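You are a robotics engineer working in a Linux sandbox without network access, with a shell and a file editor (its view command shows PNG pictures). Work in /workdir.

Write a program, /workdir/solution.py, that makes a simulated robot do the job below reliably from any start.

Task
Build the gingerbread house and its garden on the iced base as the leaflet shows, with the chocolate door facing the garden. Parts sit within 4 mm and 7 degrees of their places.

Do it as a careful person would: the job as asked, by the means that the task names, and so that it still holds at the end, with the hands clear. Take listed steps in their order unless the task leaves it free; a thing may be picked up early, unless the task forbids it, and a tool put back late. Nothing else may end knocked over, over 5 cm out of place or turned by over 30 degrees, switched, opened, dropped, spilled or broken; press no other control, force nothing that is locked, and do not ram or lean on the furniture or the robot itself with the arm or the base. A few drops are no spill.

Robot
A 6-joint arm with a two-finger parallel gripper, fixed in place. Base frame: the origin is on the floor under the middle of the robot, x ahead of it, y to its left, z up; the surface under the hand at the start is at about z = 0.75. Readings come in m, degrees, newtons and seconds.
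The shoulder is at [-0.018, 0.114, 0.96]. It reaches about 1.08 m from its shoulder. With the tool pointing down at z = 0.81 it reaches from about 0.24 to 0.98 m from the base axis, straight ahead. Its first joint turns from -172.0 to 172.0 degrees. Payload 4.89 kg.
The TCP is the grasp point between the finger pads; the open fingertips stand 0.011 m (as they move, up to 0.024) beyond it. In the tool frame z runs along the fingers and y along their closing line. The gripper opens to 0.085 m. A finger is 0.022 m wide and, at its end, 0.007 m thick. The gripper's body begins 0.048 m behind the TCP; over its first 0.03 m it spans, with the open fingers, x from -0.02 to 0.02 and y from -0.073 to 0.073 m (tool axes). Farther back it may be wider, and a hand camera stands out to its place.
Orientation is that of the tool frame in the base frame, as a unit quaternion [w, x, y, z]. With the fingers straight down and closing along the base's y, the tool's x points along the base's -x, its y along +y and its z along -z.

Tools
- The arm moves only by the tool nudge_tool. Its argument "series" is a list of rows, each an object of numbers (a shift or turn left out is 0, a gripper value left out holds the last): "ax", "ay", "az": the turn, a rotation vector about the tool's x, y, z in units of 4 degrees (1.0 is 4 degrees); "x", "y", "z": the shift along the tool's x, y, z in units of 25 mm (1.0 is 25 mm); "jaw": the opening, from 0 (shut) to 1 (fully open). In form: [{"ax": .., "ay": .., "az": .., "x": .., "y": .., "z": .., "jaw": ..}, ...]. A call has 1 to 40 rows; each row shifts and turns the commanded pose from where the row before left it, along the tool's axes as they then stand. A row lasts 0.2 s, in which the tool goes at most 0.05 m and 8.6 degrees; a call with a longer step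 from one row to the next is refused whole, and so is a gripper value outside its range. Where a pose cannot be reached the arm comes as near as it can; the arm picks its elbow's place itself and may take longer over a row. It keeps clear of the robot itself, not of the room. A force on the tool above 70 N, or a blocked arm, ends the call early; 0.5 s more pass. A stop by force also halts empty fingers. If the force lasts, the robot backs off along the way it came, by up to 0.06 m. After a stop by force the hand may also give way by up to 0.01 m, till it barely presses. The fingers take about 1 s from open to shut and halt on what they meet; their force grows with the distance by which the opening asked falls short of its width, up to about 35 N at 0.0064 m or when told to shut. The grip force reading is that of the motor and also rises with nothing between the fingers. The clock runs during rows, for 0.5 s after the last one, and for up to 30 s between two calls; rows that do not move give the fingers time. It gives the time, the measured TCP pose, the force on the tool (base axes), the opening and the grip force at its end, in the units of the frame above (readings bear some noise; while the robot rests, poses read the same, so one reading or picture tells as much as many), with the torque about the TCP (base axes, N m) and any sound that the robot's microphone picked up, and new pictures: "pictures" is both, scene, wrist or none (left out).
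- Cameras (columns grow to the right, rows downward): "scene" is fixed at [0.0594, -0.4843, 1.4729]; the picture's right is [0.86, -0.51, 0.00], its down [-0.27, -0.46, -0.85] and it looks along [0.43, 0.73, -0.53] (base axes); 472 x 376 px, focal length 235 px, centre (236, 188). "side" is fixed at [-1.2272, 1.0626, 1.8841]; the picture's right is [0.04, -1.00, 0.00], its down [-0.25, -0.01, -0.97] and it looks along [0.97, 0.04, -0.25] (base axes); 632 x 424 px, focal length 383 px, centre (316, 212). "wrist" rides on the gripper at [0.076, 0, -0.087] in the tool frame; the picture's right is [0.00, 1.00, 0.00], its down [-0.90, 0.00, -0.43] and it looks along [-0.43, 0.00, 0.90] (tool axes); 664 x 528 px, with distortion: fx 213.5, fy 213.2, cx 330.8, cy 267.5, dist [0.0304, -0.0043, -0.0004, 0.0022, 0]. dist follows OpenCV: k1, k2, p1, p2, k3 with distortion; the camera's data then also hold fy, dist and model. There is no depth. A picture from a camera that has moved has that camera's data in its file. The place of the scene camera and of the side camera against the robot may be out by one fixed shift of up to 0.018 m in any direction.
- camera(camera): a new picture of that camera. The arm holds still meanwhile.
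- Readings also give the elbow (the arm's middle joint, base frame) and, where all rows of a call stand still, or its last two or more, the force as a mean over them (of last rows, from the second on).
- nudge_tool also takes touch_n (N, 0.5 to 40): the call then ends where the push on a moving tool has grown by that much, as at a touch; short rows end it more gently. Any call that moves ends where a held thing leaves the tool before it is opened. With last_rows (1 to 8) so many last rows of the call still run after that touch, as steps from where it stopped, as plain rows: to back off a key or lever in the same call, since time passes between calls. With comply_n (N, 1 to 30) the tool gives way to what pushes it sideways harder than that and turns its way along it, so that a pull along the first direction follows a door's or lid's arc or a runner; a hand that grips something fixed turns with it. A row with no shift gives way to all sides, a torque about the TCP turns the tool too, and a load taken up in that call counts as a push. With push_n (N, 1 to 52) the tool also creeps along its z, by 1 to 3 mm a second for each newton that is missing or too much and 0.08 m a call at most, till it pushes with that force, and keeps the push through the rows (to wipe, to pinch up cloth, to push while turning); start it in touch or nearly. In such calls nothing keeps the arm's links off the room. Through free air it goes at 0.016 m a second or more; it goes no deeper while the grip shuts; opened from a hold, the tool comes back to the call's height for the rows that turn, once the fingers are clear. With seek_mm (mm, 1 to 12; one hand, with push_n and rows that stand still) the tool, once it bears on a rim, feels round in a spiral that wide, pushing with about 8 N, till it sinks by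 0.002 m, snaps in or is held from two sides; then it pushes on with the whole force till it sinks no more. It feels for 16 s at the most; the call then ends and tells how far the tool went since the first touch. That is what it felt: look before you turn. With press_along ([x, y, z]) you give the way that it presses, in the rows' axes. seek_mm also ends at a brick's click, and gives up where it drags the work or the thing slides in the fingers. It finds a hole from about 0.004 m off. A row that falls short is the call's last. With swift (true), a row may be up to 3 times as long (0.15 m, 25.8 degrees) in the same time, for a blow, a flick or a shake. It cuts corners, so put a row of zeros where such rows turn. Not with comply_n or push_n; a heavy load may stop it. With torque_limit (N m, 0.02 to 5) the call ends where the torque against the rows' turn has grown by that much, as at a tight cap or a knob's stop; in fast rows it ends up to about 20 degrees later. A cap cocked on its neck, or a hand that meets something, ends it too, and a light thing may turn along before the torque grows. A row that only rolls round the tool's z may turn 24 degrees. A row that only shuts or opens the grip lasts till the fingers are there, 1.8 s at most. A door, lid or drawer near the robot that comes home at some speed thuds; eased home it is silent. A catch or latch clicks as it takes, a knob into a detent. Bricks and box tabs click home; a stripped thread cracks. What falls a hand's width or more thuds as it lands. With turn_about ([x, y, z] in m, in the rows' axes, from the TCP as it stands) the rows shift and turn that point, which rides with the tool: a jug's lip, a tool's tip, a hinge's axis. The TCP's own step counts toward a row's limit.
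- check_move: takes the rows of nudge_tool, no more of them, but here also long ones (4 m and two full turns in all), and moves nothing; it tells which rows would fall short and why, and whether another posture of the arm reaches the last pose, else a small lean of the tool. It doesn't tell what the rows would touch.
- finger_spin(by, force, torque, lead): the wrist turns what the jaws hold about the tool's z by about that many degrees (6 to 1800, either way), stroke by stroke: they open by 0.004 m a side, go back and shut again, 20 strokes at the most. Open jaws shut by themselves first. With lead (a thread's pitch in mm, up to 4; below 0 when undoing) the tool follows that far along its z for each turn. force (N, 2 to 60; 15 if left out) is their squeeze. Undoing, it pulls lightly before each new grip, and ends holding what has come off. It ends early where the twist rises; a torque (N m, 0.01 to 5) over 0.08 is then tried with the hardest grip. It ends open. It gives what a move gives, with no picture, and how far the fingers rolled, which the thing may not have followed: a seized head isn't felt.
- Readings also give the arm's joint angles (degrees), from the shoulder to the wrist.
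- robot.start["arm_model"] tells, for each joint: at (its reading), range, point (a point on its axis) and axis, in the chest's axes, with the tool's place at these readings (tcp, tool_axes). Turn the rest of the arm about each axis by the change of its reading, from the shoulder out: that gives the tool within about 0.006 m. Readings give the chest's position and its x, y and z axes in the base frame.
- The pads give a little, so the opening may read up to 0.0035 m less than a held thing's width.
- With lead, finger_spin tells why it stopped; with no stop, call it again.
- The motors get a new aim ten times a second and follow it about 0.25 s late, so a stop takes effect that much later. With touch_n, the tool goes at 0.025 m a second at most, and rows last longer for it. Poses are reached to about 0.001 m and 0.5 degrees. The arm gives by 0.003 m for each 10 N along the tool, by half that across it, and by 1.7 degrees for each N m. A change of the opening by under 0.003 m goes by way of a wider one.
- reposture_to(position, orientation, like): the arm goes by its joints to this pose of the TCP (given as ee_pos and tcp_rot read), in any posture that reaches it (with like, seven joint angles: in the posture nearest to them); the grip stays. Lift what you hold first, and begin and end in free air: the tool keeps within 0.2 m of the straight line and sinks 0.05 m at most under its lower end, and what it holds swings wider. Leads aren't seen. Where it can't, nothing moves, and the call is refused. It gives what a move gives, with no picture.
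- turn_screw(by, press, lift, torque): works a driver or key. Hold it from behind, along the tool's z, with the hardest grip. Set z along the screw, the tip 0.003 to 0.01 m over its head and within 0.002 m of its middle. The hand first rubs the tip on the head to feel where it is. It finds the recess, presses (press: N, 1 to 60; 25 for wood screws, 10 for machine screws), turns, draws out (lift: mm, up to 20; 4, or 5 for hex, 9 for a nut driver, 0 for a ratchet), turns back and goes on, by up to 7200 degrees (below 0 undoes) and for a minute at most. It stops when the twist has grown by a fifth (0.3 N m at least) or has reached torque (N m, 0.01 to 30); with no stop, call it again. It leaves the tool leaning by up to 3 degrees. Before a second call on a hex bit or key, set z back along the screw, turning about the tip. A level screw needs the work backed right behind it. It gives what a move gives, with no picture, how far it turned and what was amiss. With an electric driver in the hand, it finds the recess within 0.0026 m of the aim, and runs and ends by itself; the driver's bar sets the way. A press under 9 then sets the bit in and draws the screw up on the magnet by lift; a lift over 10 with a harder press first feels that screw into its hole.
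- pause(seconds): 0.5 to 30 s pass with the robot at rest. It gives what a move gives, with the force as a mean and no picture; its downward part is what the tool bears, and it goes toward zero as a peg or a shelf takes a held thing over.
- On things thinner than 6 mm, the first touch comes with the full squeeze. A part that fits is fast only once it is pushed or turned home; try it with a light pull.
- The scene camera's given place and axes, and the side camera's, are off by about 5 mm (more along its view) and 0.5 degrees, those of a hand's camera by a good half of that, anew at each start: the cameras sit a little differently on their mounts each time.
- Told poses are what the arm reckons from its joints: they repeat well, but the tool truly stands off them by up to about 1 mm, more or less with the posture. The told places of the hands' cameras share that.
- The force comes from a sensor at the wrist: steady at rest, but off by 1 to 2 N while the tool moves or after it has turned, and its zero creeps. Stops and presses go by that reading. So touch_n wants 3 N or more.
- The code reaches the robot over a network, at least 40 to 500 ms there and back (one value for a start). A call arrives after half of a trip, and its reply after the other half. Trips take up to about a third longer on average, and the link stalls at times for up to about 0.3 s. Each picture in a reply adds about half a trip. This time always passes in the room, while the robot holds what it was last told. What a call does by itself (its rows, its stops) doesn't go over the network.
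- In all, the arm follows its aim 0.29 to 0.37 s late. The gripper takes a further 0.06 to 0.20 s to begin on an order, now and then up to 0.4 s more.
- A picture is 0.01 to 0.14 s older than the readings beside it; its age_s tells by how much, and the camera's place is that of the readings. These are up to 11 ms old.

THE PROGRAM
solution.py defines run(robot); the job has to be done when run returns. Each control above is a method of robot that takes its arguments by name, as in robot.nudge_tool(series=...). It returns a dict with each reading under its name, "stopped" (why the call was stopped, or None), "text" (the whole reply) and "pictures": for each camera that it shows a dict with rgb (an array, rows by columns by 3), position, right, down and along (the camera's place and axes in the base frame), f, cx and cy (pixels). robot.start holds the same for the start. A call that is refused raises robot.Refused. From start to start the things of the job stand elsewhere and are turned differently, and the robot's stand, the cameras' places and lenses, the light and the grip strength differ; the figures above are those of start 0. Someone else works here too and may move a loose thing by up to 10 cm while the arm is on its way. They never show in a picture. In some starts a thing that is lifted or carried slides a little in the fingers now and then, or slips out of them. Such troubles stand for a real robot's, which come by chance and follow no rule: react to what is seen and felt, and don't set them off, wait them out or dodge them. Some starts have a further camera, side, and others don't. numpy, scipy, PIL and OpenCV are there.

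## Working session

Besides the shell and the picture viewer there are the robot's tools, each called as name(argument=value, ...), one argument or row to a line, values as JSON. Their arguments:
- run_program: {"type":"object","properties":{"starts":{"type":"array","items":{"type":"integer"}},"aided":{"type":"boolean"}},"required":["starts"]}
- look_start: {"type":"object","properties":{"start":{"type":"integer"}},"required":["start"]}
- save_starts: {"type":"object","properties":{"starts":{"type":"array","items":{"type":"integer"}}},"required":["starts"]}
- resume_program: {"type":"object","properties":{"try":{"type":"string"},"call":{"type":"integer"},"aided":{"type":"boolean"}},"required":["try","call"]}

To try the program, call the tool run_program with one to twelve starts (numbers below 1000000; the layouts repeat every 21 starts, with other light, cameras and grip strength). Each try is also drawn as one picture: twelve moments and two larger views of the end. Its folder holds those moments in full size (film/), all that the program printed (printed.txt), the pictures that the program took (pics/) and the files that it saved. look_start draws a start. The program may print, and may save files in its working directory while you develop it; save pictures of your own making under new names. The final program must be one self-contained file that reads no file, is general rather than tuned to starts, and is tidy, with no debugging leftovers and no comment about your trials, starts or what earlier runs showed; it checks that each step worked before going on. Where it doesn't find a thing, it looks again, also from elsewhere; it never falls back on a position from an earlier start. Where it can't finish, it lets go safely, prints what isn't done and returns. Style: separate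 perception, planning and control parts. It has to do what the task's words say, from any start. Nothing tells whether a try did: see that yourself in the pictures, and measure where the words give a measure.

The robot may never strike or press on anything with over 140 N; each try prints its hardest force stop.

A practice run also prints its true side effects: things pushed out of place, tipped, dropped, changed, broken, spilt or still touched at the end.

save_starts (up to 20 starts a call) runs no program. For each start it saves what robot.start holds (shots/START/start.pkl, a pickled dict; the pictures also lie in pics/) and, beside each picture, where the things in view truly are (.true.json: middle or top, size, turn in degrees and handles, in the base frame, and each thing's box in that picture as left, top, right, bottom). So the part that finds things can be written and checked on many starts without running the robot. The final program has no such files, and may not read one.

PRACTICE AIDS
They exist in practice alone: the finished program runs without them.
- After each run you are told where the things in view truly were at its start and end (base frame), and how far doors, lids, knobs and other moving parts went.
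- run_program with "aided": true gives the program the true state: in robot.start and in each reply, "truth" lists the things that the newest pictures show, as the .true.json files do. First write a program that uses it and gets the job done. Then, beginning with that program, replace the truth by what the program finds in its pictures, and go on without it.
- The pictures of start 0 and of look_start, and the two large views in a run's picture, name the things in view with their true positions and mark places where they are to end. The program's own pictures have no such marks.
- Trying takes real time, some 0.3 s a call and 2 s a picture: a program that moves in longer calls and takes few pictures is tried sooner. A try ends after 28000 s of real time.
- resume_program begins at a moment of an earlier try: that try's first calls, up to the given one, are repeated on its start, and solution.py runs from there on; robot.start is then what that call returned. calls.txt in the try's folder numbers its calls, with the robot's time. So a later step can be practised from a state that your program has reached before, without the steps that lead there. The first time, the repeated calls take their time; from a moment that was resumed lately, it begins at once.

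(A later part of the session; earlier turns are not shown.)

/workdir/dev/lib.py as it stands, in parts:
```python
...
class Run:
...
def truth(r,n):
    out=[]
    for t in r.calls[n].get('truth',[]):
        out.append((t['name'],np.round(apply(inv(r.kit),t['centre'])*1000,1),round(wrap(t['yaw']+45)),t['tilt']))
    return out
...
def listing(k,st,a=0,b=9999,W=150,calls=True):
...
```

```bash
cd /workdir; cat src/40_planning.py src/50_control.py
```

```text
# ======================================================================================== planning

class Trouble(Exception):
    """A step did not work."""


class Broken(Trouble):
    """A part is past saving."""


class Kinematics:
    """The arm's joints, from the model in the first reading.  Poses are in the robot's frame."""

    def __init__(self, start):
        model = start["arm_model"]
        real = np.any(model["axis"], axis=1)
        self.points = np.add(model["point"], start["chest position"])[real]
        self.axes, self.rest, self.limits = (np.array(model[key])[real] for key in ("axis", "at", "range"))
        self.tool = reading_pose(start)

    def forward(self, angles):
        """The tool's pose, and each joint's point and axis."""
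        T, joints = np.eye(4), []
        for point, axis, change in zip(self.points, self.axes, angles - self.rest):
            joints.append((apply(T, point), T[:3, :3] @ axis))
            T = T @ shift(*point) @ turn(*axis * change) @ shift(*-point)
        return T @ self.tool, *np.swapaxes(joints, 0, 1)

    def inverse(self, pose, reserve=0.0):
        """The joint angles for a pose, or None if they do not keep `reserve` away from their limits."""
        angles = self.rest.copy()
        for _ in range(40):
            tool, points, axes = self.forward(angles)
            error = np.r_[pose[:3, 3] - tool[:3, 3], np.radians(rotvec(pose @ inv(tool)))]
            if np.linalg.norm(error) < 1e-6:
                angles[-1] = wrap(angles[-1])
                return angles if (np.abs(angles - self.limits.mean(1)) < np.ptp(self.limits, 1) / 2 - reserve).all() else None
            jacobian = np.c_[np.cross(axes, tool[:3, 3] - points), axes].T
            change = np.degrees(np.linalg.lstsq(jacobian, error, rcond=1e-3)[0])
            angles += change / max(1.0, np.abs(change).max() / 25)
            angles[2] = max(angles[2], 1.0)      # the elbow stays bent the same way
        return None

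    def glide(self, start, end, stride, swivel):
        """Poses on the way to `end`: the TCP goes straight, and the tool turns as the joints would turn it."""
        a, b = self.inverse(start, -5), self.inverse(end, -5)
        if a is None or b is None:
            raise Trouble("the arm does not reach there")
        turned = lambda count: [self.forward(angles)[0] for angles in np.linspace(a, b, count + 1)]
        rate = 8 * max(apart(p, q)[1] for p, q in pairwise(turned(8)))
        poses = turned(int(max(apart(start, end)[0] / stride, rate / swivel)) + 1)
        for pose, point in zip(poses, np.linspace(start[:3, 3], end[:3, 3], len(poses))):
            pose[:3, 3] = point
        return poses[1:-1] + [end]


def raised(pose, height):
    return shift(z=max(0.0, height - pose[2, 3])) @ pose


def heading_of(tool):
    return bearing(-(inv(swing([0, 0, -1], tool[:3, 2])) @ tool)[:3, 0])


def grasps(kind, pose):
    """Tool poses that grip a part, each with a cost."""
    height = kind.tips * MM + fingertip(kind.width * MM)
    if kind is not POP:
        for along, heading in grid((0, -15, 15, -30, 30) if kind is CANDY else [0], (0, 180) if kind in PLATES else (90, 270)):
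            tool = pose @ hand(0, along * MM, height, heading)
            yield tool, abs(along) / 8 + abs(wrap(heading_of(tool) - 80)) / 90
        return
    stick = -pose[:3, 2]
    lying = stick[2] > -0.9
    headings = np.arange(0, 360, 12 if lying else 36) + bearing(stick)
    for heading, lean, aside, shallow in [*grid(headings, (-36, -44, -52), [3], [0])] * int(lying) + [*grid(headings, [0], (0, -7, 7), (0, 3.5))]:
        tool = hand(*pose[:3, 3], heading, lean) @ shift(aside * MM, 0, -height - shallow * MM)
        across, along = np.abs(stick @ tool[:3, 1]), angle_between(stick, tool[:3, 2])
        cost = 4 * across + abs(wrap(heading - 90)) / 180
        if lean and along < 48 and across < 0.4:
            yield tool, cost + abs(along - 38) / 10
        elif not lean and across < 0.9:
            yield tool, cost + abs(aside) / 2 + shallow + 12 * lying


class Planner:
    """Chooses grasps, seats and routes that keep the hand clear of the things, given as (shape, pose)."""

    MARGINS = 12, 7, 4, 2, 1           # in millimetres, which are also the cells of the reliefs
    RISKS = {12: 0, 7: 0, 4: 4, 2: 11, 1: 16}
    CORNER, SIZE = np.array([-700, -600]), np.array([1400, 1200])

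    def __init__(self, kinematics, kit, things):
        self.kinematics, self.kit, self.things = kinematics, kit, things
        floor, heights = (np.full(self.SIZE, level, np.float32) for level in (TABLE, -1.0))
        x, y = self.cells(BOARD_OUTLINE.vertices)
        floor[x.min() - 2:x.max() + 2, y.min() - 2:y.max() + 2] = BOARD
        for shape, pose in [*things, (OUT_OF_BOUNDS, np.eye(4))]:
            points = apply(pose, shape.skin)
            np.maximum.at(heights, self.cells(points), points[:, 2])
        disc = lambda radius: cv2.getStructuringElement(cv2.MORPH_ELLIPSE, (2 * radius + 1,) * 2)
        self.reliefs = {margin: np.maximum(floor + 1.2 * MM, cv2.dilate(heights, disc(margin)) + margin * MM / 2)
                        for margin in self.MARGINS}

    def cells(self, points):
        return tuple(np.clip(np.round(points[:, :2] / MM).astype(int) - self.CORNER, 0, self.SIZE - 1).T)

    def body(self, tool, opening, reserve=0.0):
        """Points on the hand and the wrist; None if the pose is out of reach."""
        angles = self.kinematics.inverse(self.kit @ tool, reserve)
        if angles is None:
            return None
        joints = self.kinematics.forward(angles)[1]
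        if np.linalg.norm((joints[3] - joints[0])[:2]) < BODY_RADIUS + min(reserve, 0) * 0.01:
            return None
        joints = [*apply(inv(self.kit), joints[3:5]), apply(tool, [0, 0, -WRIST_LENGTH])]
        return np.vstack([apply(tool, gripper(opening).skin), apply(tool, CAMERA_BODY.skin),
                          *(joint + WRIST_JOINT for joint in joints)])

    def overlap(self, points, margin):
        """How far the points would have to rise to be clear by the margin."""
        return (self.reliefs[margin][self.cells(points)] - points[:, 2]).max()

    def clearance(self, points):
        return next((margin for margin in self.MARGINS if self.overlap(points, margin) <= 0), 0)

    def room(self, tool, opening):
        """The margin in millimetres that the hand has there and on its way up; -1 if that is out of reach."""
        points = self.body(tool, opening, 7)
        if points is None or self.kinematics.inverse(self.kit @ shift(z=0.06) @ tool, 4) is None:
            return -1
        return self.clearance(points)

    def viewpoint(self, view):
        """The view, drawn toward the middle of the arm's range till the arm can take it."""
        outward = unit((self.kit @ view)[:3, 3] * [1, 1, 0])
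        inward = self.kit[:3, :3].T @ outward * np.sign(0.6 - (self.kit @ view)[:3, 3] @ outward)
        views = (shift(*inward * 0.02 * k) @ view for k in range(12))
        return next((view for view in views if self.room(view, 0.04) >= 7), view)

    def route(self, start, end, opening, load):
        """Waypoints that lead over everything, no higher than needed; `load` are held points in the tool frame."""
        height = -np.inf
        for tool in [self.kit @ start, *self.kinematics.glide(self.kit @ start, self.kit @ end, 15 * MM, 7)]:
            tool = inv(self.kit) @ tool
            points = self.body(tool, opening, -10)
            if points is None:
                raise Trouble("the way is out of reach")
            height = max(height, tool[2, 3] + self.overlap(np.vstack([points, apply(tool, load)]), 12) + 6 * MM)
        if height > 0.4:
            raise Trouble("the way is blocked")
        return [raised(start, height)] * int(height > start[2, 3]) + [raised(end, height)] * int(height > end[2, 3]) + [end]

    def grasp(self, kind, pose):
        """The best grasp of a part and the opening to come with; None if there is no room."""
        stick = [(Shape(POP.shape.solids[1]), pose)] * (kind is POP)
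        planner = Planner(self.kinematics, self.kit, self.things + stick) if stick else self
        best, least = None, np.inf
        for tool, cost in sorted(grasps(kind, pose), key=lambda choice: choice[1]):
            for play, tightness in ((12, 0), (7, 2.5), (5, 5)):
                if cost + tightness < least:
                    opening = (kind.width + play) * MM
                    total = cost + tightness + self.RISKS.get(planner.room(tool, opening), np.inf)
                    if total < least:
                        best, least = (tool, opening), total
        return best

    def seat(self, kind, seats, held):
        """The seat that leaves the hand most room and lets the camera see the base."""
        def merit(seat):
            tool = seat @ inv(held)
            room = self.room(tool, kind.release)
            view = np.cos(np.radians(heading_of(tool) - bearing([0, 0.06, 0] - seat[:3, 3])))
            return -np.inf if room < 0 else room + 3 * view

        best = max(seats, key=merit)
        if merit(best) == -np.inf:
            raise Trouble("its place is out of reach")
        return best

    def resting_place(self, pose, held):
        """Where to lay a pop down so that it can be taken again for standing it up."""
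        for x, y, way in grid((-0.2, -0.28, 0.17), (-0.11, -0.06), (90, 45, 135, 0, 180)):
            place = shift(x, y, BOARD + BALL_RADIUS) @ turn(z=way - bearing(-pose[:3, 2])) @ shift(*-pose[:3, 3]) @ pose
            place = place @ swing([0, 0, -1], place[:3, :3].T @ apply(turn(z=way) @ turn(y=10), [1, 0, 0]))
            if (self.clearance(apply(shift(z=3 * MM) @ place, POP.shape.skin)) >= 12
                    and self.room(shift(z=2 * MM) @ place @ inv(held), POP.release) >= 7):
                grasp = self.grasp(POP, place)
                if grasp and stands_up(inv(grasp[0]) @ place):
                    return place
        raise Trouble("there is no room to turn it")


def stands_up(held):
    """Whether a pop, held like this, can be stood up with the hand clear of the base."""
    return angle_between(-held[:3, 2], [0, 0, 1]) < 52


# ========================================================================================= control

FULL_OPENING = 0.085


class Arm:
    """Moves the tool through poses in the kit frame and keeps the newest readings."""

    def __init__(self, robot):
        self.robot, self.reply, self.rig = robot, robot.start, Rig()
        self.kinematics = Kinematics(robot.start)
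        self.commanded = reading_pose(robot.start)
        self.lost = False                # whether a held thing was reported to have left the fingers

    @property
    def pose(self):
        return inv(self.rig.kit) @ reading_pose(self.reply)

    @property
    def opening(self):
        return self.reply["width"]

    def shot(self):
        if "wrist" not in (self.reply.get("pictures") or {}):
            self.reply = {**self.reply, **self.robot.camera(camera="wrist")}
        return Shot(self.reply, self.rig)

    def nudge(self, rows, **options):
        self.reply = self.robot.nudge_tool(series=rows, **options)
        self.lost |= "left the tool" in (self.reply["stopped"] or "")
        if self.reply["stopped"]:
            self.commanded = reading_pose(self.reply)
        return not self.reply["stopped"]

    def move(self, *poses, stride=0.04, swivel=7.0, opening=None, look=False, **options):
        """Goes through the poses, at most `stride` and `swivel` to a row; tells whether nothing stopped it."""
        path = [self.commanded]
        for pose in poses:
            path += self.kinematics.glide(path[-1], self.rig.kit @ pose, stride, swivel)
        steps = [inv(a) @ b for a, b in pairwise(path + path[-1:] * 2)]
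        rows = [dict(zip(("x", "y", "z", "ax", "ay", "az"), map(float, np.r_[d[:3, 3] / 0.025, rotvec(d) / 4])))
                for d in steps]
        if opening is not None:
            rows[0]["jaw"] = float(opening / FULL_OPENING)
        for first in range(0, len(rows), 40):
            if look and first + 40 >= len(rows):
                options["pictures"] = "wrist"
            if not self.nudge(rows[first:first + 40], **options):
                return False
        reached = reading_pose(self.reply)
        if apart(path[0], path[-1])[0] > 10 * MM:
            path[-1] = path[-1] @ turn(*rotvec(inv(path[-1]) @ reached) / 3)
        self.commanded = shift(*reached[:3, 3] - path[-1][:3, 3]) @ path[-1]
        return apart(path[-1], reached)[0] < 6 * MM

    def align(self, pose, points, way):
        """Comes to the pose along `way` again and again, till the points (tool frame) stand a hair from their aims.

        The arm moves in steps of about a millimetre, so each coming ends a little differently."""
        aim = pose
        for count in range(14):
            self.move(shift(*-2 * MM * way) @ aim, aim)
            errors = apply(self.pose, points) - apply(pose, points)
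            if np.linalg.norm(np.cross(errors, way), axis=1).max() < (0.33 + 0.025 * count) * MM:
                break
            aim = shift(*self.pose[:3, 3] - pose[:3, 3] - errors.mean(0)) @ pose
        note("   align", count, errors.mean(0) * 1000, np.linalg.norm(np.cross(errors, way), axis=1).max() * 1000)

    def advance(self, offset, **options):
        """Shifts the tool from where it is."""
        return self.move(shift(*offset) @ inv(self.rig.kit) @ self.commanded, **options)

    def grip(self, *openings):
        self.nudge([{"jaw": float(opening / FULL_OPENING)} for opening in openings])

    def squeeze(self, kind):
        """Closes on a part till it is held well; tells whether it is.

        The fingers end up to a millimetre off what is asked.  Asking for less could crush a frail part, so
        they open a little and close again instead."""
        for count in range(20):
            self.grip(*[(kind.width + 5 + count * 2.3 % 3) * MM] * (count > 0), kind.squeeze * MM)
            if "crash" in self.reply["text"]:
                raise Broken("it broke")
            if self.opening < (kind.width + 0.15) * MM and self.reply["gripper_force"] >= kind.firm * min(1, 1.4 - count / 20):
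                self.lost = False
                return True
        return False
```

```bash
cd /workdir; cat src/60_job.py src/90_debug.py; cat dev/lib.py; cat dev/build.sh dev/sum.sh
```

```text
# ============================================================================================= job

HOVER = shift(z=45 * MM)
NUDGES = [(0, 0), (0.6, 0), (-0.6, 0), (0, 0.5), (0, -0.5), (1.2, 0), (-1.2, 0)]


class Job:
    def __init__(self, robot):
        self.arm, self.parts = Arm(robot), leaflet()
        self.carried, self.held = None, None     # the part in the hand, and its pose in the tool frame

    def things(self, *but):
        return [(FIXTURES, np.eye(4))] + [(part.kind.shape, part.pose) for part in self.parts
                                          if part.pose is not None and part not in (self.carried, *but)]

    def planner(self, *but):
        return Planner(self.arm.kinematics, self.arm.rig.kit, self.things(*but))

    def travel(self, goal, opening=None, look=True):
        """Goes over everything to the goal and takes a picture there."""
        load = apply(self.held, self.carried.kind.shape.skin) if self.carried else np.zeros((0, 3))
        width = round(max(self.arm.opening, opening or 0), 3)
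        route = self.planner().route(self.arm.pose, goal, width, load)
        if not self.arm.move(*route, stride=0.03 if self.carried else 0.04, opening=opening, look=look):
            raise Trouble("the arm was stopped on its way")
        return self.arm.shot() if look else None

    def look(self, view):
        return self.travel(self.planner().viewpoint(view), 0.04)

    # ------------------------------------------------------------------------------------- survey

    def find_base(self):
        """Finds the iced base and calibrates the camera on it."""
        arm = self.arm
        sweep = [hand(*apply(turn(z=way), [reach, 0, BASE_HEIGHT + 0.3]), way, 15)
                 for reach in (0.48, 0.38) for way in (25, -15, 60)]
        for view in [None, *sweep]:
            if view is not None:
                arm.move(inv(arm.rig.kit) @ view, look=True)
            base, score = spot_base(arm.shot())
            note("spot", score)
            if score < 0.65:
                continue
            arm.rig.kit = arm.rig.kit @ base
            arm.move(raised(hand(0, 0.02, 0, 90, -15), arm.pose[2, 3]), hand(0, 0.02, 0.2, 90, -15), look=True)
            base, score = spot_base(arm.shot())
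            note("spot", score)
            if score < 0.75:
                continue
            arm.rig.kit = arm.rig.kit @ base
            shots = []
            for close in (hand(0.05, -0.01, 0.11, 0, -10), hand(0, 0.04, 0.08, 90, -20), hand(0, -0.02, 0.12, 90, 20),
                          hand(-0.05, -0.01, 0.11, 180, -10)):
                arm.move(close, look=True)
                shots.append(arm.shot())
            rig, share = calibrate(shots, arm.rig)
            note("calibrate", six(rig.kit), six(inv(CAMERA_MOUNT) @ rig.mount), rig.gain, share)
            if share > 0.7:
                arm.rig = rig
                return
            arm.move(hand(0, 0, 0.3, 90))
        raise Trouble("the iced base was not found")

    def find_pops(self):
        """Looks over the board for the pops whose places are unknown."""
        pops = [part for part in self.parts if part.kind is POP]
        for x, y in ((0.2, -0.11), (0.17, 0.08), (0.02, -0.15), (-0.22, -0.11), (-0.22, 0.08), (0.32, -0.13)):
            missing = [part for part in pops if part.pose is None]
            if not missing:
                return
            shot = self.look(hand(x, y, 0.14, 90))
            for middle in find_balls(shot):
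                known = [part.pose[:3, 3] for part in pops if part.pose is not None]
                if missing and -0.05 < middle[2] < 0.07 and all(np.linalg.norm(middle - p) > 0.03 for p in known):
                    pose, support = self.view_pop(middle, [shot], missing[0])
                    if support > 0.5:
                        missing.pop(0).pose = pose

    def view_pop(self, middle, shots, part):
        """Looks at a ball closely from two sides."""
        x, y = np.clip(middle[:2], [-0.4, -0.26], [0.3, 0.08])
        shots = shots + [self.look(hand(x + side * 0.045, y + 0.04, 0.09, 90, -10)) for side in (-1, 1)]
        pose, support = locate_pop(shots, middle, self.things(part))
        note("pop", middle * 1000, None if pose is None else (pose[:3, 3] * 1000, -pose[:3, 2]), support)
        return pose, support

    def find_door(self):
        """Tells the door gable from the plain one, so that it goes to the garden's side with its door outward."""
        gables = [part for part in self.parts if part.kind is GABLE]
        for back in (0.0, 0.03):
            for gable, half in [(gable, half) for half in (180, 0) for gable in gables]:
                pose = gable.pose @ turn(z=half)
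                front = min((0, 180), key=lambda way: abs(wrap(bearing(pose[:3, 0]) + way - 90)))
                view = pose @ shift(y=-0.07) @ turn(z=front) @ hand(-0.035 - back, 0, 0.135, 0, 35)
                strength = door_strength(self.look(view), pose, self.things(gable))
                note("door", strength)
                if strength > 0.5:
                    gable.pose = pose
                    if gable is not gables[0]:
                        gables[0].pose, gables[1].pose = gables[1].pose, gables[0].pose
                    gables[0].seats = gables[0].seats[:1]
                    return
        raise Trouble("the door was not found")

    def search(self, part):
        raise Broken("it was not found")

    # ------------------------------------------------------------------------------------ one part

    def approach(self, part):
        """Hovers over the part till it is seen right under the hand; gives the grasp."""
        kind = part.kind
        for _ in range(4):
            plan = self.planner(part).grasp(kind, part.pose)
            if plan is None:
                raise Trouble("there is no room to grip it")
            grasp, opening = plan
            shot = self.travel(HOVER @ grasp, opening)
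            pose, support = fit([shot], kind, part.pose, kind.stray, self.things(part))
            note("fit", kind.name, six(pose), six(inv(part.pose) @ pose), support, "opening", opening)
            if support < 0.55:
                self.search(part)
                continue
            distance, angle = apart(pose, part.pose)
            grasp, part.pose = pose @ inv(part.pose) @ grasp, pose
            if distance < 4 * MM and angle < 6:
                return grasp
        raise Trouble("it does not keep still")

    def pick(self, part):
        arm, kind = self.arm, part.kind
        grasp = self.approach(part)
        arm.move(shift(z=38 * MM) @ grasp)
        arm.move(grasp, stride=0.005, touch_n=4)
        if apart(arm.pose, grasp)[0] > 3 * MM or not arm.squeeze(kind):
            arm.move(HOVER @ grasp, stride=0.015, opening=kind.release)
            raise Trouble("the fingers did not get hold of it")
        self.carried, self.held, self.slid = part, inv(grasp) @ part.pose, False
        self.held[::2, 3] -= (inv(grasp) @ arm.pose)[::2, 3]
        self.tracing = kind.shape if kind is POP else trace_held(arm.shot(), kind, self.held)
        arm.move(shift(z=15 * MM) @ grasp, stride=0.005, look=True)
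        self.feel()

    def feel(self):
        """Checks that the carried part is still in the fingers, and follows it where it has slid."""
        arm, kind = self.arm, self.carried.kind
        held, support = follow_held(arm.shot(), kind, self.tracing, self.held, self.things())
        if arm.lost or support < 0.35:
            raise Trouble("it slipped in the fingers")
        self.held, self.slid = held, self.slid or held is not self.held

    def place(self, part):
        """Sets the carried part into its place, feeling about for it if it does not go in at once."""
        arm, kind = self.arm, part.kind
        seat = self.planner().seat(kind, part.seats, self.held)
        way = -seat[:3, 2]
        above = seat @ shift(z=(kind.lead_in + 5) * MM)
        self.travel(shift(z=15 * MM) @ above @ inv(self.held), look=False)
        for x, y in NUDGES:
            arm.move(above @ inv(self.held), stride=0.01, look=True)
            self.feel()
            if self.slid and kind in PLATES:
                raise Trouble("it slid in the fingers")
            shot = arm.shot()
            base, count = register(shot, things=[*self.things()[1:], (kind.shape, shot.tool @ self.held)])
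            note("   register", six(base), count)
            aim = base @ seat @ shift(x * MM, y * MM, (kind.lead_in + 2.5) * MM)
            arm.align(aim @ inv(self.held), apply(self.held, kind.feet), way)
            arm.advance(way * (kind.lead_in + 2.2) * MM, stride=0.0015 if kind.lead_in < 20 else 0.003, touch_n=5, look=True)
            self.feel()
            pose = inv(base) @ arm.pose @ self.held
            errors = apply(inv(seat) @ pose, kind.feet) - kind.feet
            note("   seated", six(inv(seat) @ pose), errors.ravel() * 1000)
            if errors[:, 2].max() < 2.5 * MM and np.abs(errors).max() < 3 * MM:
                return self.let_go(seat)
        raise Trouble("it does not go into its place")

    def let_go(self, pose):
        part, self.carried = self.carried, None
        part.pose = pose
        self.arm.grip(part.kind.release)
        self.arm.move(self.arm.pose @ shift(z=-0.045), stride=0.012, look=True)

    def set_down(self, pose):
        """Lowers the carried part gently till it rests at this pose, and lets go."""
        self.travel(shift(z=0.02) @ pose @ inv(self.held), look=False)
        self.arm.align(shift(z=0.014) @ pose @ inv(self.held), apply(self.held, self.carried.kind.feet), np.array([0, 0, -1]))
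        self.arm.advance([0, 0, -0.014], stride=0.002, touch_n=3)
        self.let_go(pose)

    def inspect(self, part, shot):
        """Whether the shot shows the part in its place."""
        kind = part.kind
        slack = np.array([0.7, 0.7, 0.7, *([2, 2, 0.01] if kind is POP else [0.7] * 3)])
        for scale in (1, 3):
            pose, support = fit([shot], kind, part.pose, scale * slack, self.things(part))
            distance, angle = apart(pose @ shift(*kind.shape.skin.mean(0)), part.pose @ shift(*kind.shape.skin.mean(0)))
            note("   inspect", six(inv(part.pose) @ pose), distance * 1000, support)
            if support > 0.6:
                if distance < 3.5 * MM and angle < 6:
                    return True
                part.pose = pose
                break
        return False

    def install(self, part):
        for attempt in range(8):
            try:
                self.pick(part)
                if part.kind is POP and not stands_up(self.held):
                    self.set_down(self.planner().resting_place(self.arm.pose @ self.held, self.held))
                    part.pose = self.view_pop(part.pose[:3, 3], [], part)[0]
                    continue
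                self.place(part)
                if self.inspect(part, self.arm.shot()):
                    part.seated = True
                    return
            except Broken:
                raise
            except Trouble as trouble:
                note("trouble:", trouble)
                if self.carried:
                    self.arm.advance([0, 0, 0.02], stride=0.005)
                    self.set_down(part.pose)
        raise Trouble("it would not go into its place")

    def build(self):
        self.find_base()
        self.find_pops()
        for index, part in enumerate(self.parts):
            note("=====", part.kind.name)
            if index == 2:
                self.find_door()
            try:
                self.install(part)
            except Trouble as trouble:
                note("FAILED", trouble)
                self.carried = None
        self.look(hand(0, -0.1, 0.17, 90, 10))


def run(robot):
    job = Job(robot)
    try:
        job.build()
    except Trouble as trouble:
        note("TROUBLE", trouble)
        print("Not done:", trouble)


# ---- debug wrapper
import pickle as _pk, time as _tm, traceback as _tb, sys as _sys
np.set_printoptions(precision=2, suppress=True, floatmode='fixed', sign=' ', linewidth=200)
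_LOG = open("log.txt", "w")
def note(*a):
    print(*[round(float(x), 3) if isinstance(x, float) else x for x in a], file=_LOG, flush=True)
def six(T): return np.r_[T[:3, 3] * 1000, rotvec(T)]
class _Spy:
    def __init__(s, robot):
        s._r = robot; s.start = robot.start; s.Refused = robot.Refused; s.calls = []; s.n = 0; s.job = None
    def __getattr__(s, name):
        f = getattr(s._r, name)
        def g(**k):
            o = f(**k); s.n += 1
            if 'ee_pos' not in o: o = {**s.job.arm.reply, **o}
            d = {a: b for a, b in o.items() if a != 'pictures'}
            d['pictures'] = {c: {a: b for a, b in p.items() if a != 'rgb'} for c, p in (o.get('pictures') or {}).items()}
            for c, p in d['pictures'].items(): p['sum'] = int(np.asarray(o['pictures'][c]['rgb'], np.int64).sum())
            d['call'] = name; d['args'] = k; d['n'] = s.n
            j = s.job; rig = j.arm.rig
            d['kit'] = rig.kit; d['mount'] = rig.mount; d['gain'] = rig.gain
            d['parts'] = [p.pose for p in j.parts]; d['held'] = j.held; d['carried'] = j.parts.index(j.carried) if j.carried else None
            T = inv(rig.kit) @ reading_pose(o); where = f"{T[:3,3]*1000} h{heading_of(T):.0f} l{angle_between(T[:3,2],[0,0,-1]):.0f}"
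            s.calls.append(d)
            extra = [l[:110] for l in o['text'].split('\n') if l.split(':')[0] not in ('time','ee_pos','tcp_rot','wrist_force','wrist_torque','width','gripper_force','joint angles','elbow','chest position','chest axes','pictures','mean force') and not l.startswith(('joints allow','truth'))]
            if name != 'check_move':
                note(f"  #{s.n} t{o.get('time')} {name[:1]}{len(k.get('series',[])) or ''} {where} F{o.get('wrist_force')} w{o.get('width')} g{o.get('gripper_force')}", 'PIC' if d['pictures'] else '', *[f'{a}={b}' for a, b in k.items() if a not in ('series','pictures','camera')], *extra)
            return o
        return g
_run = run
_init = Job.__init__
def _init2(self, robot):
    robot.job = self; _init(self, robot)
Job.__init__ = _init2
def run(robot):
    spy = _Spy(robot); t = _tm.time()
    try: _run(spy)
    except Exception:
        note(_tb.format_exc()); raise
    finally:
        _pk.dump(spy.calls, open('calls.pkl', 'wb')); note('real time', _tm.time() - t, 'cpu', _tm.process_time(), _sys.version)
import glob,pickle,json,os,sys,time
for _f in sorted(glob.glob('/workdir/src/[0-9]*.py')):
    if not _f.endswith('debug.py'): exec(compile(open(_f).read(),_f,'exec'))
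np.set_printoptions(precision=2,suppress=True,floatmode='fixed',sign=' ',linewidth=180)
def six(T): return np.r_[T[:3,3]*1000,rotvec(T)]
def note(*a): print(*a)
def rundir(k,s='*'): return k if isinstance(k,str) else sorted(glob.glob('/workdir/runs/%03d_start%s'%(k,s)))[0]
class Run:
    def __init__(s,k,start='*'):
        s.dir=rundir(k,start); s.calls={c['n']:c for c in pickle.load(open(s.dir+'/calls.pkl','rb'))}
        s.files=sorted(glob.glob(s.dir+'/pics/*_wrist.png')); s.pics=[n for n,c in s.calls.items() if 'wrist' in c['pictures']]
        s.map=dict(zip(s.pics[::-1],s.files[::-1]))
        s.rig=Rig(s.last['kit'],s.last['mount'],s.last.get('gain',np.ones(3)*1.1))
    def reply(s,n):
        c=dict(s.calls[n]); rgb=cv2.imread(s.map[n])[:,:,::-1]
        assert int(rgb.astype(np.int64).sum())==c['pictures']['wrist']['sum']
        c['pictures']={'wrist':dict(c['pictures']['wrist'],rgb=rgb)}; return c
    @property
    def last(s): return s.calls[max(s.calls)]
    @property
    def kit(s): return s.rig.kit
    def shot(s,n): return Shot(s.reply(n),s.rig)
def bgr(shot,gain=1.25): return np.ascontiguousarray(np.clip(shot.rgb[:,:,::-1]*gain,0,255).astype(np.uint8))
def sheet(ims,cols=3,out='/tmp/a.png',scale=1,labels=None):
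    ims=[cv2.resize(i,None,fx=scale,fy=scale,interpolation=cv2.INTER_CUBIC if scale>=1 else cv2.INTER_AREA) for i in ims]
    h=max(i.shape[0] for i in ims); w=max(i.shape[1] for i in ims); W=np.zeros((-(-len(ims)//cols)*h,cols*w,3),np.uint8)
    for k,i in enumerate(ims):
        if labels: cv2.putText(i,str(labels[k]),(4,16),0,0.55,(0,255,255),2)
        W[k//cols*h:k//cols*h+i.shape[0],k%cols*w:k%cols*w+i.shape[1]]=i
    cv2.imwrite(out,W)
def show(r,ns,cols=4,scale=0.75,box=(0,0,664,440),out='/tmp/a.png'):
    r=r if isinstance(r,Run) else Run(r); sheet([bgr(r.shot(n))[box[1]:box[3],box[0]:box[2]] for n in ns],cols,out,scale,ns)
def overlay(shot,things,box=None,scale=3,others=(),gain=1.4):
    box=box or (0,0,664,528); im=cv2.resize(bgr(shot,gain)[box[1]:box[3],box[0]:box[2]],None,fx=scale,fy=scale,interpolation=cv2.INTER_CUBIC)
    for shape,at in things:
        P,_,N,rim=shape.contours(apply(inv(at),shot.eye)); seen=shot.sees(apply(at,P+N*0.0003),list(things)+list(others))
        if seen.any():
            for u,k in zip((shot.project(apply(at,P[seen]))-box[:2]+0.5)*scale-0.5,rim[seen]): cv2.circle(im,tuple(np.round(u).astype(int)),1,(255,255,0) if k else (0,255,255),-1)
    return im
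def rect(shot,at,xr,zr,res=0.00017,gain=1.6,y=0):
    import cam0
    class C:
        pic={'rgb':np.clip(shot.rgb,0,255).astype(np.uint8)}; proj=staticmethod(shot.project)
    return cam0.ortho(C,apply(at,[0,y,0]),at[:3,0],at[:3,2],xr,zr,res,gain)
def start_shot(k):
    d=pickle.load(open(f'/workdir/shots/{k}/start.pkl','rb')); return Shot(d,Rig())
def truth(r,n):
    out=[]
    for t in r.calls[n].get('truth',[]):
        out.append((t['name'],np.round(apply(inv(r.kit),t['centre'])*1000,1),round(wrap(t['yaw']+45)),t['tilt']))
    return out
NAMES=['wall','wall','gable','gable','roof','roof','candy','tree','tree','pop','pop','fence','fence']
MID={'wall':36.5,'gable':50.5,'roof':14,'candy':0,'tree':41,'pop':-19,'fence':22.5}
def true_held(r,n):
    """truth of carried part: centre in tool frame minus believed, tilt"""
    c=r.calls[n]; i=c['carried']
    if i is None or not c.get('truth'): return None
    tool=inv(r.kit)@reading_pose(c); mid=apply(tool@c['held'],[0,0,MID[NAMES[i]]*MM])
    ts=[(np.linalg.norm(apply(inv(r.kit),t['centre'])-mid),t) for t in c['truth'] if NAMES[i] in t['name'] and 'leaflet' not in t['name']]
    if not ts: return None
    t=min(ts,key=lambda x:x[0])[1]
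    return (apply(inv(tool),apply(inv(r.kit),t['centre']))-apply(inv(tool),mid))*1000,t['tilt'],round(wrap(t['yaw']+45))
def listing(k,st,a=0,b=9999,W=150,calls=True):
    r=Run(k,st); n=0
    for l in open(r.dir+'/log.txt'):
        l=l.rstrip()
        if l.startswith('  #'):
            n=int(l.split()[0][1:])
            if not a<=n<=b: continue
            th=true_held(r,n) if n in r.pics else None
            if calls or th is not None: print(l[:W].replace('  ',' ').replace('  ',' '),'' if th is None else 'TRUE %s tilt %s yaw %s'%(np.round(th[0],1),th[1],th[2]))
        elif a<=n<=b: print(l[:W].replace('  ',' '))
#!/bin/bash
# build.sh            debug build;  build.sh final;  build.sh exp FILE (FILE redefines run)
cd /workdir/src
if [ "$1" = final ]; then cat [1-8]*.py | grep -v '^ *note(' > ../solution.py
elif [ "$1" = exp ]; then cat [1-8]*.py $2 9*.py > ../solution.py
else cat [1-9]*.py > ../solution.py; fi
python3 -m py_compile ../solution.py
#!/bin/bash
# summary of logs: sum.sh RUN [START]
for d in /workdir/runs/$(printf %03d $1)_start${2:-*}; do echo "## $d"; grep -v '^  #' $d/log.txt | cut -c1-${W:-150}; done
```

```bash
cd /workdir; ls runs | tail -30; ls runs/020_start101; grep -n "stopped\|=====\|trouble\|FAILED" runs/020_start101/log.txt | cut -c1-260 | head -50
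```

```text
004_start0
005_start0
006_start0
007_start0
008_start0
009_start0
009_start17
009_start2
010_start0
011_start0
011_start1
011_start2
011_start3
012_start0
012_start1
013_start0
014_start0
015_start0
015_start1
016_start0
017_start0
018_start0
019_start2
019_start25
020_start100
020_start101
020_start102
020_start103
020_start104
020_start105
calls.pkl
calls.txt
film
film.png
log.txt
pics
printed.txt
solution.py
18:===== wall
50:===== wall
62:trouble: it slid in the fingers
68:  #47 t111.5 n10 [-224.94   56.14   61.45] h90 l1 F[0.0, -0.4, 0.3] w0.0076 g18.6  touch_n=3 stopped in row 10: the force on the tool changed by as much as was asked; the commanded pose now lies on the r
91:===== gable
102:  #69 t157.1 n18 [-174.05   33.69  176.95] h123 l0 F[0.4, -2.3, -1.4] w0.0036 g0.1  stopped in row 10: the held thing left the tool; the commanded pose is now the measured one
103:trouble: the arm was stopped on its way
115:FAILED it was not found
116:===== gable
138:===== roof panel
190:  #124 t281.6 n10 [  62.46   40.62  111.55] h98 l37 F[-0.1, 0.0, -0.6] w0.0344 g0.1  touch_n=4 stopped in row 8: the force on the tool changed by as much as was asked; the commanded pose now lies on the ro
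192:trouble: the fingers did not get hold of it
196:  #128 t289.2 n10 [  62.18   40.90  111.15] h98 l36 F[-0.2, 0.0, -0.1] w0.0344 g0.3  touch_n=4 stopped in row 8: the force on the tool changed by as much as was asked; the commanded pose now lies on the ro
198:trouble: the fingers did not get hold of it
202:  #132 t297.0 n10 [  61.47   41.32  113.05] h98 l36 F[0.2, 0.0, -0.4] w0.0344 g0.1  touch_n=4 stopped in row 7: the force on the tool changed by as much as was asked; the commanded pose now lies on the ro
204:trouble: the fingers did not get hold of it
259:  #167 t373.1 n10 [  64.44   40.62  112.25] h100 l38 F[-0.1, 0.1, -0.3] w0.0344 g0.0  touch_n=4 stopped in row 7: the force on the tool changed by as much as was asked; the commanded pose now lies on the ro
261:trouble: the fingers did not get hold of it
262:FAILED it would not go into its place
263:===== roof panel
278:  #178 t400.6 n11 [-63.05  40.85 104.85] h90 l38 F[-0.3, 0.1, -0.9] w0.022 g5.6 PIC touch_n=5 stopped in row 8: the force on the tool changed by as much as was asked; the commanded pose now lies on the ro
291:  #186 t416.3 n11 [-61.71  44.32 104.95] h87 l39 F[0.0, -0.1, -1.0] w0.022 g5.5 PIC touch_n=5 stopped in row 9: the force on the tool changed by as much as was asked; the commanded pose now lies on the ro
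307:  #197 t436.2 n11 [-62.43  46.16 103.95] h84 l39 F[-0.9, 0.0, 0.9] w0.022 g6.7 PIC touch_n=5 stopped in row 7: the force on the tool changed by as much as was asked; the commanded pose now lies on the ro
321:  #206 t452.1 n11 [-59.81  45.81 100.35] h83 l36 F[-0.9, 1.3, 1.1] w0.022 g7.0 PIC touch_n=5 stopped in row 4: the force on the tool changed by as much as was asked; the commanded pose now lies on the ro
335:  #215 t468.1 n11 [-57.96  42.98  98.65] h89 l34 F[-2.0, 1.5, 3.7] w0.022 g6.8 PIC touch_n=5 stopped in row 3: the force on the tool changed by as much as was asked; the commanded pose now lies on the ro
346:  #221 t480.2 n11 [-56.98  45.11 104.15] h101 l30 F[-0.6, 0.5, 0.9] w0.0224 g7.2 PIC touch_n=5 stopped in row 7: the force on the tool changed by as much as was asked; the commanded pose now lies on the ro
364:  #234 t502.7 n11 [-61.37  47.93 110.65] h106 l33 F[-0.5, -0.2, 0.4] w0.0216 g6.0 PIC touch_n=5 stopped in row 6: the force on the tool changed by as much as was asked; the commanded pose now lies on the ro
367:trouble: it does not go into its place
373:  #239 t515.3 n10 [-316.26  -98.34   21.45] h115 l32 F[0.1, 0.7, 0.5] w0.0216 g5.6  touch_n=3 stopped in row 9: the force on the tool changed by as much as was asked; the commanded pose now lies on the ro
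402:  #258 t558.2 n10 [-60.22  39.73 116.35] h85 l38 F[-0.1, -0.1, -0.3] w0.0344 g0.1  touch_n=4 stopped in row 6: the force on the tool changed by as much as was asked; the commanded pose now lies on the ro
404:trouble: the fingers did not get hold of it
408:  #262 t565.3 n10 [-61.00  39.79 112.85] h85 l38 F[-0.7, 0.2, -0.6] w0.0344 g0.8  touch_n=4 stopped in row 7: the force on the tool changed by as much as was asked; the commanded pose now lies on the ro
410:trouble: the fingers did not get hold of it
414:  #266 t572.3 n10 [-60.58  40.36 115.25] h85 l38 F[0.1, -0.1, -1.0] w0.0344 g0.2  touch_n=4 stopped in row 6: the force on the tool changed by as much as was asked; the commanded pose now lies on the ro
416:trouble: the fingers did not get hold of it
420:  #270 t579.3 n10 [-59.72  39.23 116.25] h84 l38 F[0.0, -0.2, -0.4] w0.0344 g0.1  touch_n=4 stopped in row 6: the force on the tool changed by as much as was asked; the commanded pose now lies on the ro
422:trouble: the fingers did not get hold of it
451:  #290 t619.5 n10 [-60.15  39.37 116.95] h85 l38 F[0.3, -0.1, -0.1] w0.0344 g0.1  touch_n=4 stopped in row 6: the force on the tool changed by as much as was asked; the commanded pose now lies on the ro
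453:trouble: the fingers did not get hold of it
454:FAILED it would not go into its place
455:===== candy stick
480:===== tree
507:===== tree
534:===== cake pop
566:FAILED it was not found
567:===== cake pop
602:trouble: it slipped in the fingers
612:FAILED it was not found
613:===== fence
636:===== fence
```

```bash
cd /workdir; grep -n "stopped\|=====\|trouble\|FAILED\|heard" runs/020_start105/log.txt | cut -c1-260 | head -70
```

```text
16:===== wall
42:===== wall
64:===== gable
88:===== gable
97:  #61 t153.2 n18 [-69.97  76.61 178.22] h20 l0 F[0.0, -1.2, 0.6] w0.0041 g0.0  stopped in row 15: the held thing left the tool; the commanded pose is now the measured one
98:trouble: the arm was stopped on its way
108:FAILED it was not found
109:===== roof panel
179:  #113 t271.2 n11 [  68.52   37.71  114.02] h90 l38 F[1.6, 2.1, 4.8] w0.0228 g14.2 PIC touch_n=5 stopped in row 4: the force on the tool changed by as much as was asked; the commanded pose now lies on the ro
192:  #121 t286.2 n11 [  69.72   36.80  112.22] h89 l39 F[0.9, 2.1, 6.2] w0.0228 g13.8 PIC touch_n=5 stopped in row 4: the force on the tool changed by as much as was asked; the commanded pose now lies on the ro
204:  #128 t300.0 n11 [  68.38   35.73  112.72] h87 l38 F[0.1, 0.4, 7.2] w0.0228 g13.6 PIC touch_n=5 stopped in row 4: the force on the tool changed by as much as was asked; the commanded pose now lies on the ro
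217:  #136 t315.0 n11 [  69.94   33.76  111.82] h85 l40 F[-1.5, -0.7, 7.6] w0.0223 g12.7 PIC touch_n=5 stopped in row 4: the force on the tool changed by as much as was asked; the commanded pose now lies on the ro
233:  #147 t335.6 n11 [  67.11   27.81  107.32] h82 l43 F[2.4, 2.4, 8.2] w0.0223 g13.5 PIC touch_n=5 stopped in row 4: the force on the tool changed by as much as was asked; the commanded pose now lies on the ro
242:  #151 t345.0 n11 [  66.41   26.40  111.92] h71 l48 F[-2.5, -2.2, 1.8] w0.0199 g5.2 PIC touch_n=5 stopped in row 5: the force on the tool changed by as much as was asked; the commanded pose now lies on the ro
245:  #152 t347.8 n5 [  66.35   18.13  112.02] h63 l58 F[0.4, 0.5, -0.1] w0.0187 g0.0 PIC stopped in row 5: the held thing left the tool; the commanded pose is now the measured one
247:trouble: it slipped in the fingers
254:  #158 t359.4 n10 [  57.65   18.05  111.12] h57 l53 F[0.2, 0.7, 1.1] w0.0187 g0.6  touch_n=3 stopped in row 3: the force on the tool changed by as much as was asked; the commanded pose now lies on the ro
259:FAILED it was not found
260:===== roof panel
278:  #174 t398.1 n11 [-61.73  40.13  98.02] h87 l39 F[-0.3, 0.3, 1.2] w0.0216 g8.5 PIC touch_n=5 stopped in row 9: the force on the tool changed by as much as was asked; the commanded pose now lies on the ro
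289:  #180 t410.9 n11 [-61.52  35.82  98.92] h89 l38 F[-0.7, 0.1, 0.6] w0.0216 g8.9 PIC touch_n=5 stopped in row 9: the force on the tool changed by as much as was asked; the commanded pose now lies on the ro
302:  #188 t427.4 n11 [-62.15  35.04  97.72] h92 l39 F[0.1, 1.6, 0.8] w0.0216 g9.0 PIC touch_n=5 stopped in row 10: the force on the tool changed by as much as was asked; the commanded pose now lies on the r
311:  #192 t437.6 n11 [-59.04  33.91 100.12] h95 l40 F[-1.2, 1.3, 0.2] w0.0216 g9.6 PIC touch_n=5 stopped in row 10: the force on the tool changed by as much as was asked; the commanded pose now lies on the r
338:  #204 t468.2 n11 [-59.67  23.94  99.22] h104 l52 F[-1.0, 0.6, 0.7] w0.0211 g9.1 PIC touch_n=5 stopped in row 10: the force on the tool changed by as much as was asked; the commanded pose now lies on the r
341:trouble: it does not go into its place
344:FAILED the arm was stopped on its way
345:===== candy stick
346:  #207 t477.0 n17 [-290.90 -112.19  127.12] h92 l47 F[-0.1, 0.8, 1.7] w0.024 g0.2 PIC out of reach, approached as far as the arm can: row 1 (row 1: the arm would meet the robot's body; short by 0. heard: thud
347:trouble: the arm was stopped on its way
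349:trouble: the arm was stopped on its way
351:trouble: the arm was stopped on its way
352:trouble: the way is blocked
353:trouble: the way is blocked
354:trouble: the way is blocked
355:trouble: the way is blocked
356:trouble: the way is blocked
357:FAILED it would not go into its place
358:===== tree
359:trouble: the way is blocked
360:trouble: the way is blocked
361:trouble: the way is blocked
362:trouble: the way is blocked
363:trouble: the way is blocked
364:trouble: the way is blocked
365:trouble: the way is blocked
366:trouble: the way is blocked
367:FAILED it would not go into its place
368:===== tree
369:trouble: the way is blocked
370:trouble: the way is blocked
371:trouble: the way is blocked
372:trouble: the way is blocked
373:trouble: the way is blocked
374:trouble: the way is blocked
375:trouble: the way is blocked
376:trouble: the way is blocked
377:FAILED it would not go into its place
378:===== cake pop
379:trouble: the way is blocked
380:trouble: the way is blocked
381:trouble: the way is blocked
382:trouble: the way is blocked
383:trouble: the way is blocked
384:trouble: the way is blocked
385:trouble: the way is blocked
386:trouble: the way is blocked
387:FAILED it would not go into its place
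388:===== cake pop
389:trouble: the way is blocked
390:trouble: the way is blocked
```

```bash
cd /workdir/dev && cat > /tmp/t.py <<'E'
from lib import *
listing(20,101,60,80,230)
r=Run(20,101)
for n in range(60,80):
    if n in r.pics: print(n,[t for t in truth(r,n) if 'gable' in t[0]])
print(r.calls[69]['text'][:900])
listing(20,105,55,70,230)
r=Run(20,105)
for n in range(55,70):
    if n in r.pics: print(n,[t for t in truth(r,n) if 'gable' in t[0]])
E
python3 - < /tmp/t.py
```

```text
 #60 t136.3 n1 [-42.97 40.89 68.05] h90 l0 F[0.4, -0.1, 0.1] w0.0156 g0.1 
 #61 t138.3 n6 [-42.26 40.19 112.85] h90 l0 F[0.3, 0.3, -0.4] w0.0156 g0.1 PIC 
  inspect [ 0.41 -0.19 0.66 -0.22 0.04 0.18] 0.799 0.895
===== gable
 #62 t142.6 n11 [-344.93 19.41 118.35] h90 l35 F[0.6, 0.8, 0.9] w0.0396 g0.1 PIC 
door 1.0051773
 #63 t145.4 n8 [-275.92 54.69 126.15] h90 l0 F[0.3, 0.1, -0.6] w0.0196 g0.0 PIC 
fit gable [-275.38  55.55 -18.11  0.08  0.04 -90.03] [-0.55 -0.38 -0.11 0.03 0.08 -0.03] 0.91 opening 0.02
 #64 t147.7 n3 [-275.00 55.75 118.95] h90 l0 F[0.2, 0.2, 0.1] w0.0196 g0.0 
 #65 t150.4 n10 [-275.36 55.40 82.05] h90 l0 F[0.3, -0.1, -0.3] w0.0196 g0.1 touch_n=4 
 #66 t151.7 n1 [-275.28 55.33 82.15] h90 l0 F[0.1, -0.2, -0.1] w0.0076 g9.0 
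 #67 t151.7 c [-275.28 55.33 82.15] h90 l0 F[0.1, -0.2, -0.1] w0.0076 g9.0 PIC taken TRUE [ 1.40  0.90  0.50] tilt 0 yaw -90
 #68 t153.6 n5 [-275.21 55.12 95.95] h90 l0 F[0.0, -0.2, -1.1] w0.0076 g8.6 PIC TRUE [ 1.90  1.70  0.30] tilt 0 yaw -90
  follow [-0.02 -0.00 0.00 -0.00 0.02 -0.00] 1.0 [-0.06 0.00 0.07 -0.00 0.04 -0.00] 1.0
 #69 t157.1 n18 [-174.05 33.69 176.95] h123 l0 F[0.4, -2.3, -1.4] w0.0036 g0.1 stopped in row 10: the held thing left the tool; the commanded pose is now the measured one 
trouble: the arm was stopped on its way
 #70 t159.2 n7 [-175.33 34.40 196.45] h123 l0 F[-0.1, -1.2, -1.5] w0.0036 g0.2 
 #71 t161.7 n8 [-275.99 56.04 102.45] h90 l0 F[0.0, -0.3, -0.2] w0.0036 g0.0 
 #72 t163.2 n4 [-274.86 55.19 96.45] h90 l0 F[-0.2, 0.0, 0.1] w0.0036 g0.1 
 #73 t164.8 n4 [-275.85 55.61 95.85] h90 l0 F[-0.4, 0.0, 0.1] w0.0036 g0.0 
 #74 t166.3 n4 [-275.14 55.47 95.75] h90 l0 F[0.0, 0.2, -0.7] w0.0036 g0.0 
  align 2 [ 0.24 -0.00 -0.40] 0.38
 #75 t169.0 n10 [-274.93 55.40 82.75] h90 l0 F[0.0, -0.1, 0.3] w0.0036 g0.0 touch_n=3 
 #76 t170.3 n1 [-274.93 55.40 82.85] h90 l0 F[-0.1, -0.1, 0.4] w0.0156 g0.1 
 #77 t172.2 n6 [-275.07 54.98 127.65] h90 l0 F[-0.1, 0.0, -0.1] w0.0156 g0.0 PIC 
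 #78 t174.0 n3 [-275.78 55.54 126.65] h90 l0 F[-0.2, -0.7, -0.3] w0.0196 g0.1 PIC 
fit gable [-272.77  60.93 -17.99  0.03  0.02 -85.92] [-5.39 2.61 0.11 -0.02 -0.05 4.11] 0.027 opening 0.02
FAILED it was not found
===== gable
 #79 t176.7 n4 [-325.28 55.16 125.95] h90 l0 F[0.0, -0.5, -0.1] w0.0196 g0.2 PIC 
fit gable [-325.32  54.89 -18.13  0.04  -0.12  89.91] [-0.11 0.32 -0.13 -0.05 -0.10 -0.09] 0.948 opening 0.02
 #80 t178.8 n3 [-324.85 55.16 119.95] h90 l0 F[-0.1, -0.3, 0.4] w0.0196 g0.1 
61 [('door gable', array([-276.30,   54.10,   31.90]), -90, 0), ('plain gable', array([-325.80,   54.00,   31.90]), -90, 0)]
62 [('door gable', array([-276.30,   54.10,   31.90]), -90, 0), ('plain gable', array([-325.80,   54.00,   31.90]), -90, 0)]
63 [('door gable', array([-276.30,   54.10,   31.90]), -90, 0), ('plain gable', array([-325.80,   54.00,   31.90]), -90, 0)]
67 [('door gable', array([-276.30,   54.10,   31.90]), -90, 0), ('plain gable', array([-325.80,   54.00,   31.90]), -90, 0)]
68 [('door gable', array([-277.00,   53.40,   45.90]), -90, 0), ('plain gable', array([-325.80,   54.00,   31.90]), -90, 0)]
77 [('door gable', array([-212.70,   54.30,   -2.10]), -89, 90), ('plain gable', array([-325.80,   54.00,   31.90]), -90, 0)]
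78 [('door gable', array([-212.70,   54.30,   -2.10]), -89, 90), ('plain gable', array([-325.80,   54.00,   31.90]), -90, 0)]
79 [('door gable', array([-212.70,   54.30,   -2.10]), -89, 90), ('plain gable', array([-325.80,   54.00,   31.90]), -90, 0)]
time: 157.1
ee_pos: [0.5767, 0.4051, 0.9531]
tcp_rot: [0.002, -0.63, 0.777, 0.002]
wrist_force: [0.4, -2.3, -1.4]
wrist_torque: [0.28, 0.0, 0.01]
width: 0.0036
gripper_force: 0.1
joint angles: [26.4, 25.0, 0.0, 87.5, 112.7, 89.8, -51.7]
elbow: [0.218, 0.086, 1.3449]
joints allow a turn about the tool's z of: [220.0, -120.0]
chest position: [0.0002, -0.0006, 0.9599]
chest axes: [[1.0, -0.0005, -0.0004], [0.0005, 1.0, 0.0006], [0.0004, -0.0006, 1.0]]
stopped in row 10: the held thing left the tool; the commanded pose is now the measured one
 #55 t140.3 n16 [-325.15 54.22 127.32] h90 l0 F[0.0, -0.1, 1.1] w0.0199 g0.0 PIC 
fit gable [-325.10  55.24 -18.12  -0.00  -0.10  89.95] [ 0.24 0.10 -0.12 -0.06 -0.06 -0.05] 0.94 opening 0.02
 #56 t142.4 n3 [-325.22 55.43 118.92] h90 l0 F[0.2, 1.0, 0.6] w0.0199 g0.0 
 #57 t145.2 n10 [-325.36 55.57 81.32] h90 l0 F[-0.3, -0.6, 0.6] w0.0199 g0.1 touch_n=4 
 #58 t146.6 n1 [-325.36 55.57 81.42] h90 l0 F[0.3, -1.2, 0.7] w0.0077 g12.1 
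 #59 t146.6 c [-325.36 55.57 81.42] h90 l0 F[0.3, -1.2, 0.7] w0.0077 g12.1 PIC taken TRUE [ 0.90 -0.20 -0.80] tilt 0 yaw -90
 #60 t148.7 n6 [-325.50 55.29 96.82] h90 l0 F[0.2, -0.5, -0.4] w0.0077 g12.1 PIC TRUE [ 0.70 -0.30 -0.40] tilt 0 yaw -90
  follow [ 0.00 0.00 0.02 -0.00 -0.01 0.00] 1.0 [-0.02 0.00 0.09 -0.00 -0.02 -0.00] 1.0
 #61 t153.2 n18 [-69.97 76.61 178.22] h20 l0 F[0.0, -1.2, 0.6] w0.0041 g0.0 stopped in row 15: the held thing left the tool; the commanded pose is now the measured one 
trouble: the arm was stopped on its way
 #62 t155.4 n7 [-71.95 76.33 198.32] h20 l0 F[-0.2, -0.9, 1.4] w0.0041 g0.1 
 #63 t159.6 n16 [-325.01 55.64 102.32] h90 l0 F[0.3, -1.2, 0.3] w0.0041 g0.1 
 #64 t161.2 n4 [-325.15 55.21 95.12] h90 l0 F[-0.4, -0.7, 0.6] w0.0041 g0.2 
  align 0 [ 0.03 -0.27 -0.30] 0.275
 #65 t164.0 n10 [-324.86 55.50 81.42] h90 l0 F[0.0, -0.2, 0.0] w0.0041 g0.2 touch_n=3 
 #66 t165.3 n1 [-324.86 55.50 81.42] h90 l0 F[0.0, -0.2, 0.1] w0.0161 g0.0 
 #67 t167.3 n6 [-324.79 55.43 126.12] h90 l0 F[0.9, -0.2, -0.3] w0.0161 g0.0 PIC 
 #68 t169.1 n3 [-325.36 54.30 126.22] h90 l0 F[0.4, -0.1, 0.1] w0.0199 g0.0 PIC 
fit gable [-324.09  59.28 -18.12  -0.01  -0.04  89.86] [ 4.03 -1.01 -0.01 0.03 0.04 -0.09] 0.0 opening 0.02
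FAILED it was not found
===== roof panel
 #69 t173.3 n10 [-194.66 -109.48 62.32] h90 l0 F[0.3, -0.3, 0.1] w0.0341 g0.2 PIC 
fit roof panel [-194.62 -109.97 -18.13  -0.09  -0.02  0.11] [ 0.38 0.03 -0.13 -0.09 -0.02 0.11] 0.951 opening 0.034
 #70 t175.5 n3 [-195.02 -109.55 55.52] h90 l0 F[0.3, 0.1, 0.6] w0.0341 g0.2 
55 [('door gable', array([ 0.30, -4.70, 50.20]), 0, 0), ('plain gable', array([-325.00,   54.40,   32.20]), -90, 0)]
59 [('door gable', array([ 0.30, -4.70, 50.20]), 0, 0), ('plain gable', array([-325.00,   54.40,   33.20]), -90, 0)]
60 [('door gable', array([ 0.30, -4.70, 50.20]), 0, 0), ('plain gable', array([-325.00,   54.40,   48.20]), -90, 0)]
67 [('door gable', array([ 0.30, -4.70, 50.20]), 0, 0), ('plain gable', array([-177.90,   67.20,   43.20]), -131, 0)]
68 [('door gable', array([ 0.30, -4.70, 50.20]), 0, 0), ('plain gable', array([-177.90,   67.20,   43.20]), -131, 0)]
69 [('door gable', array([ 0.30, -4.70, 50.20]), 0, 0), ('plain gable', array([-177.90,   67.20,   43.20]), -131, 0)]
```

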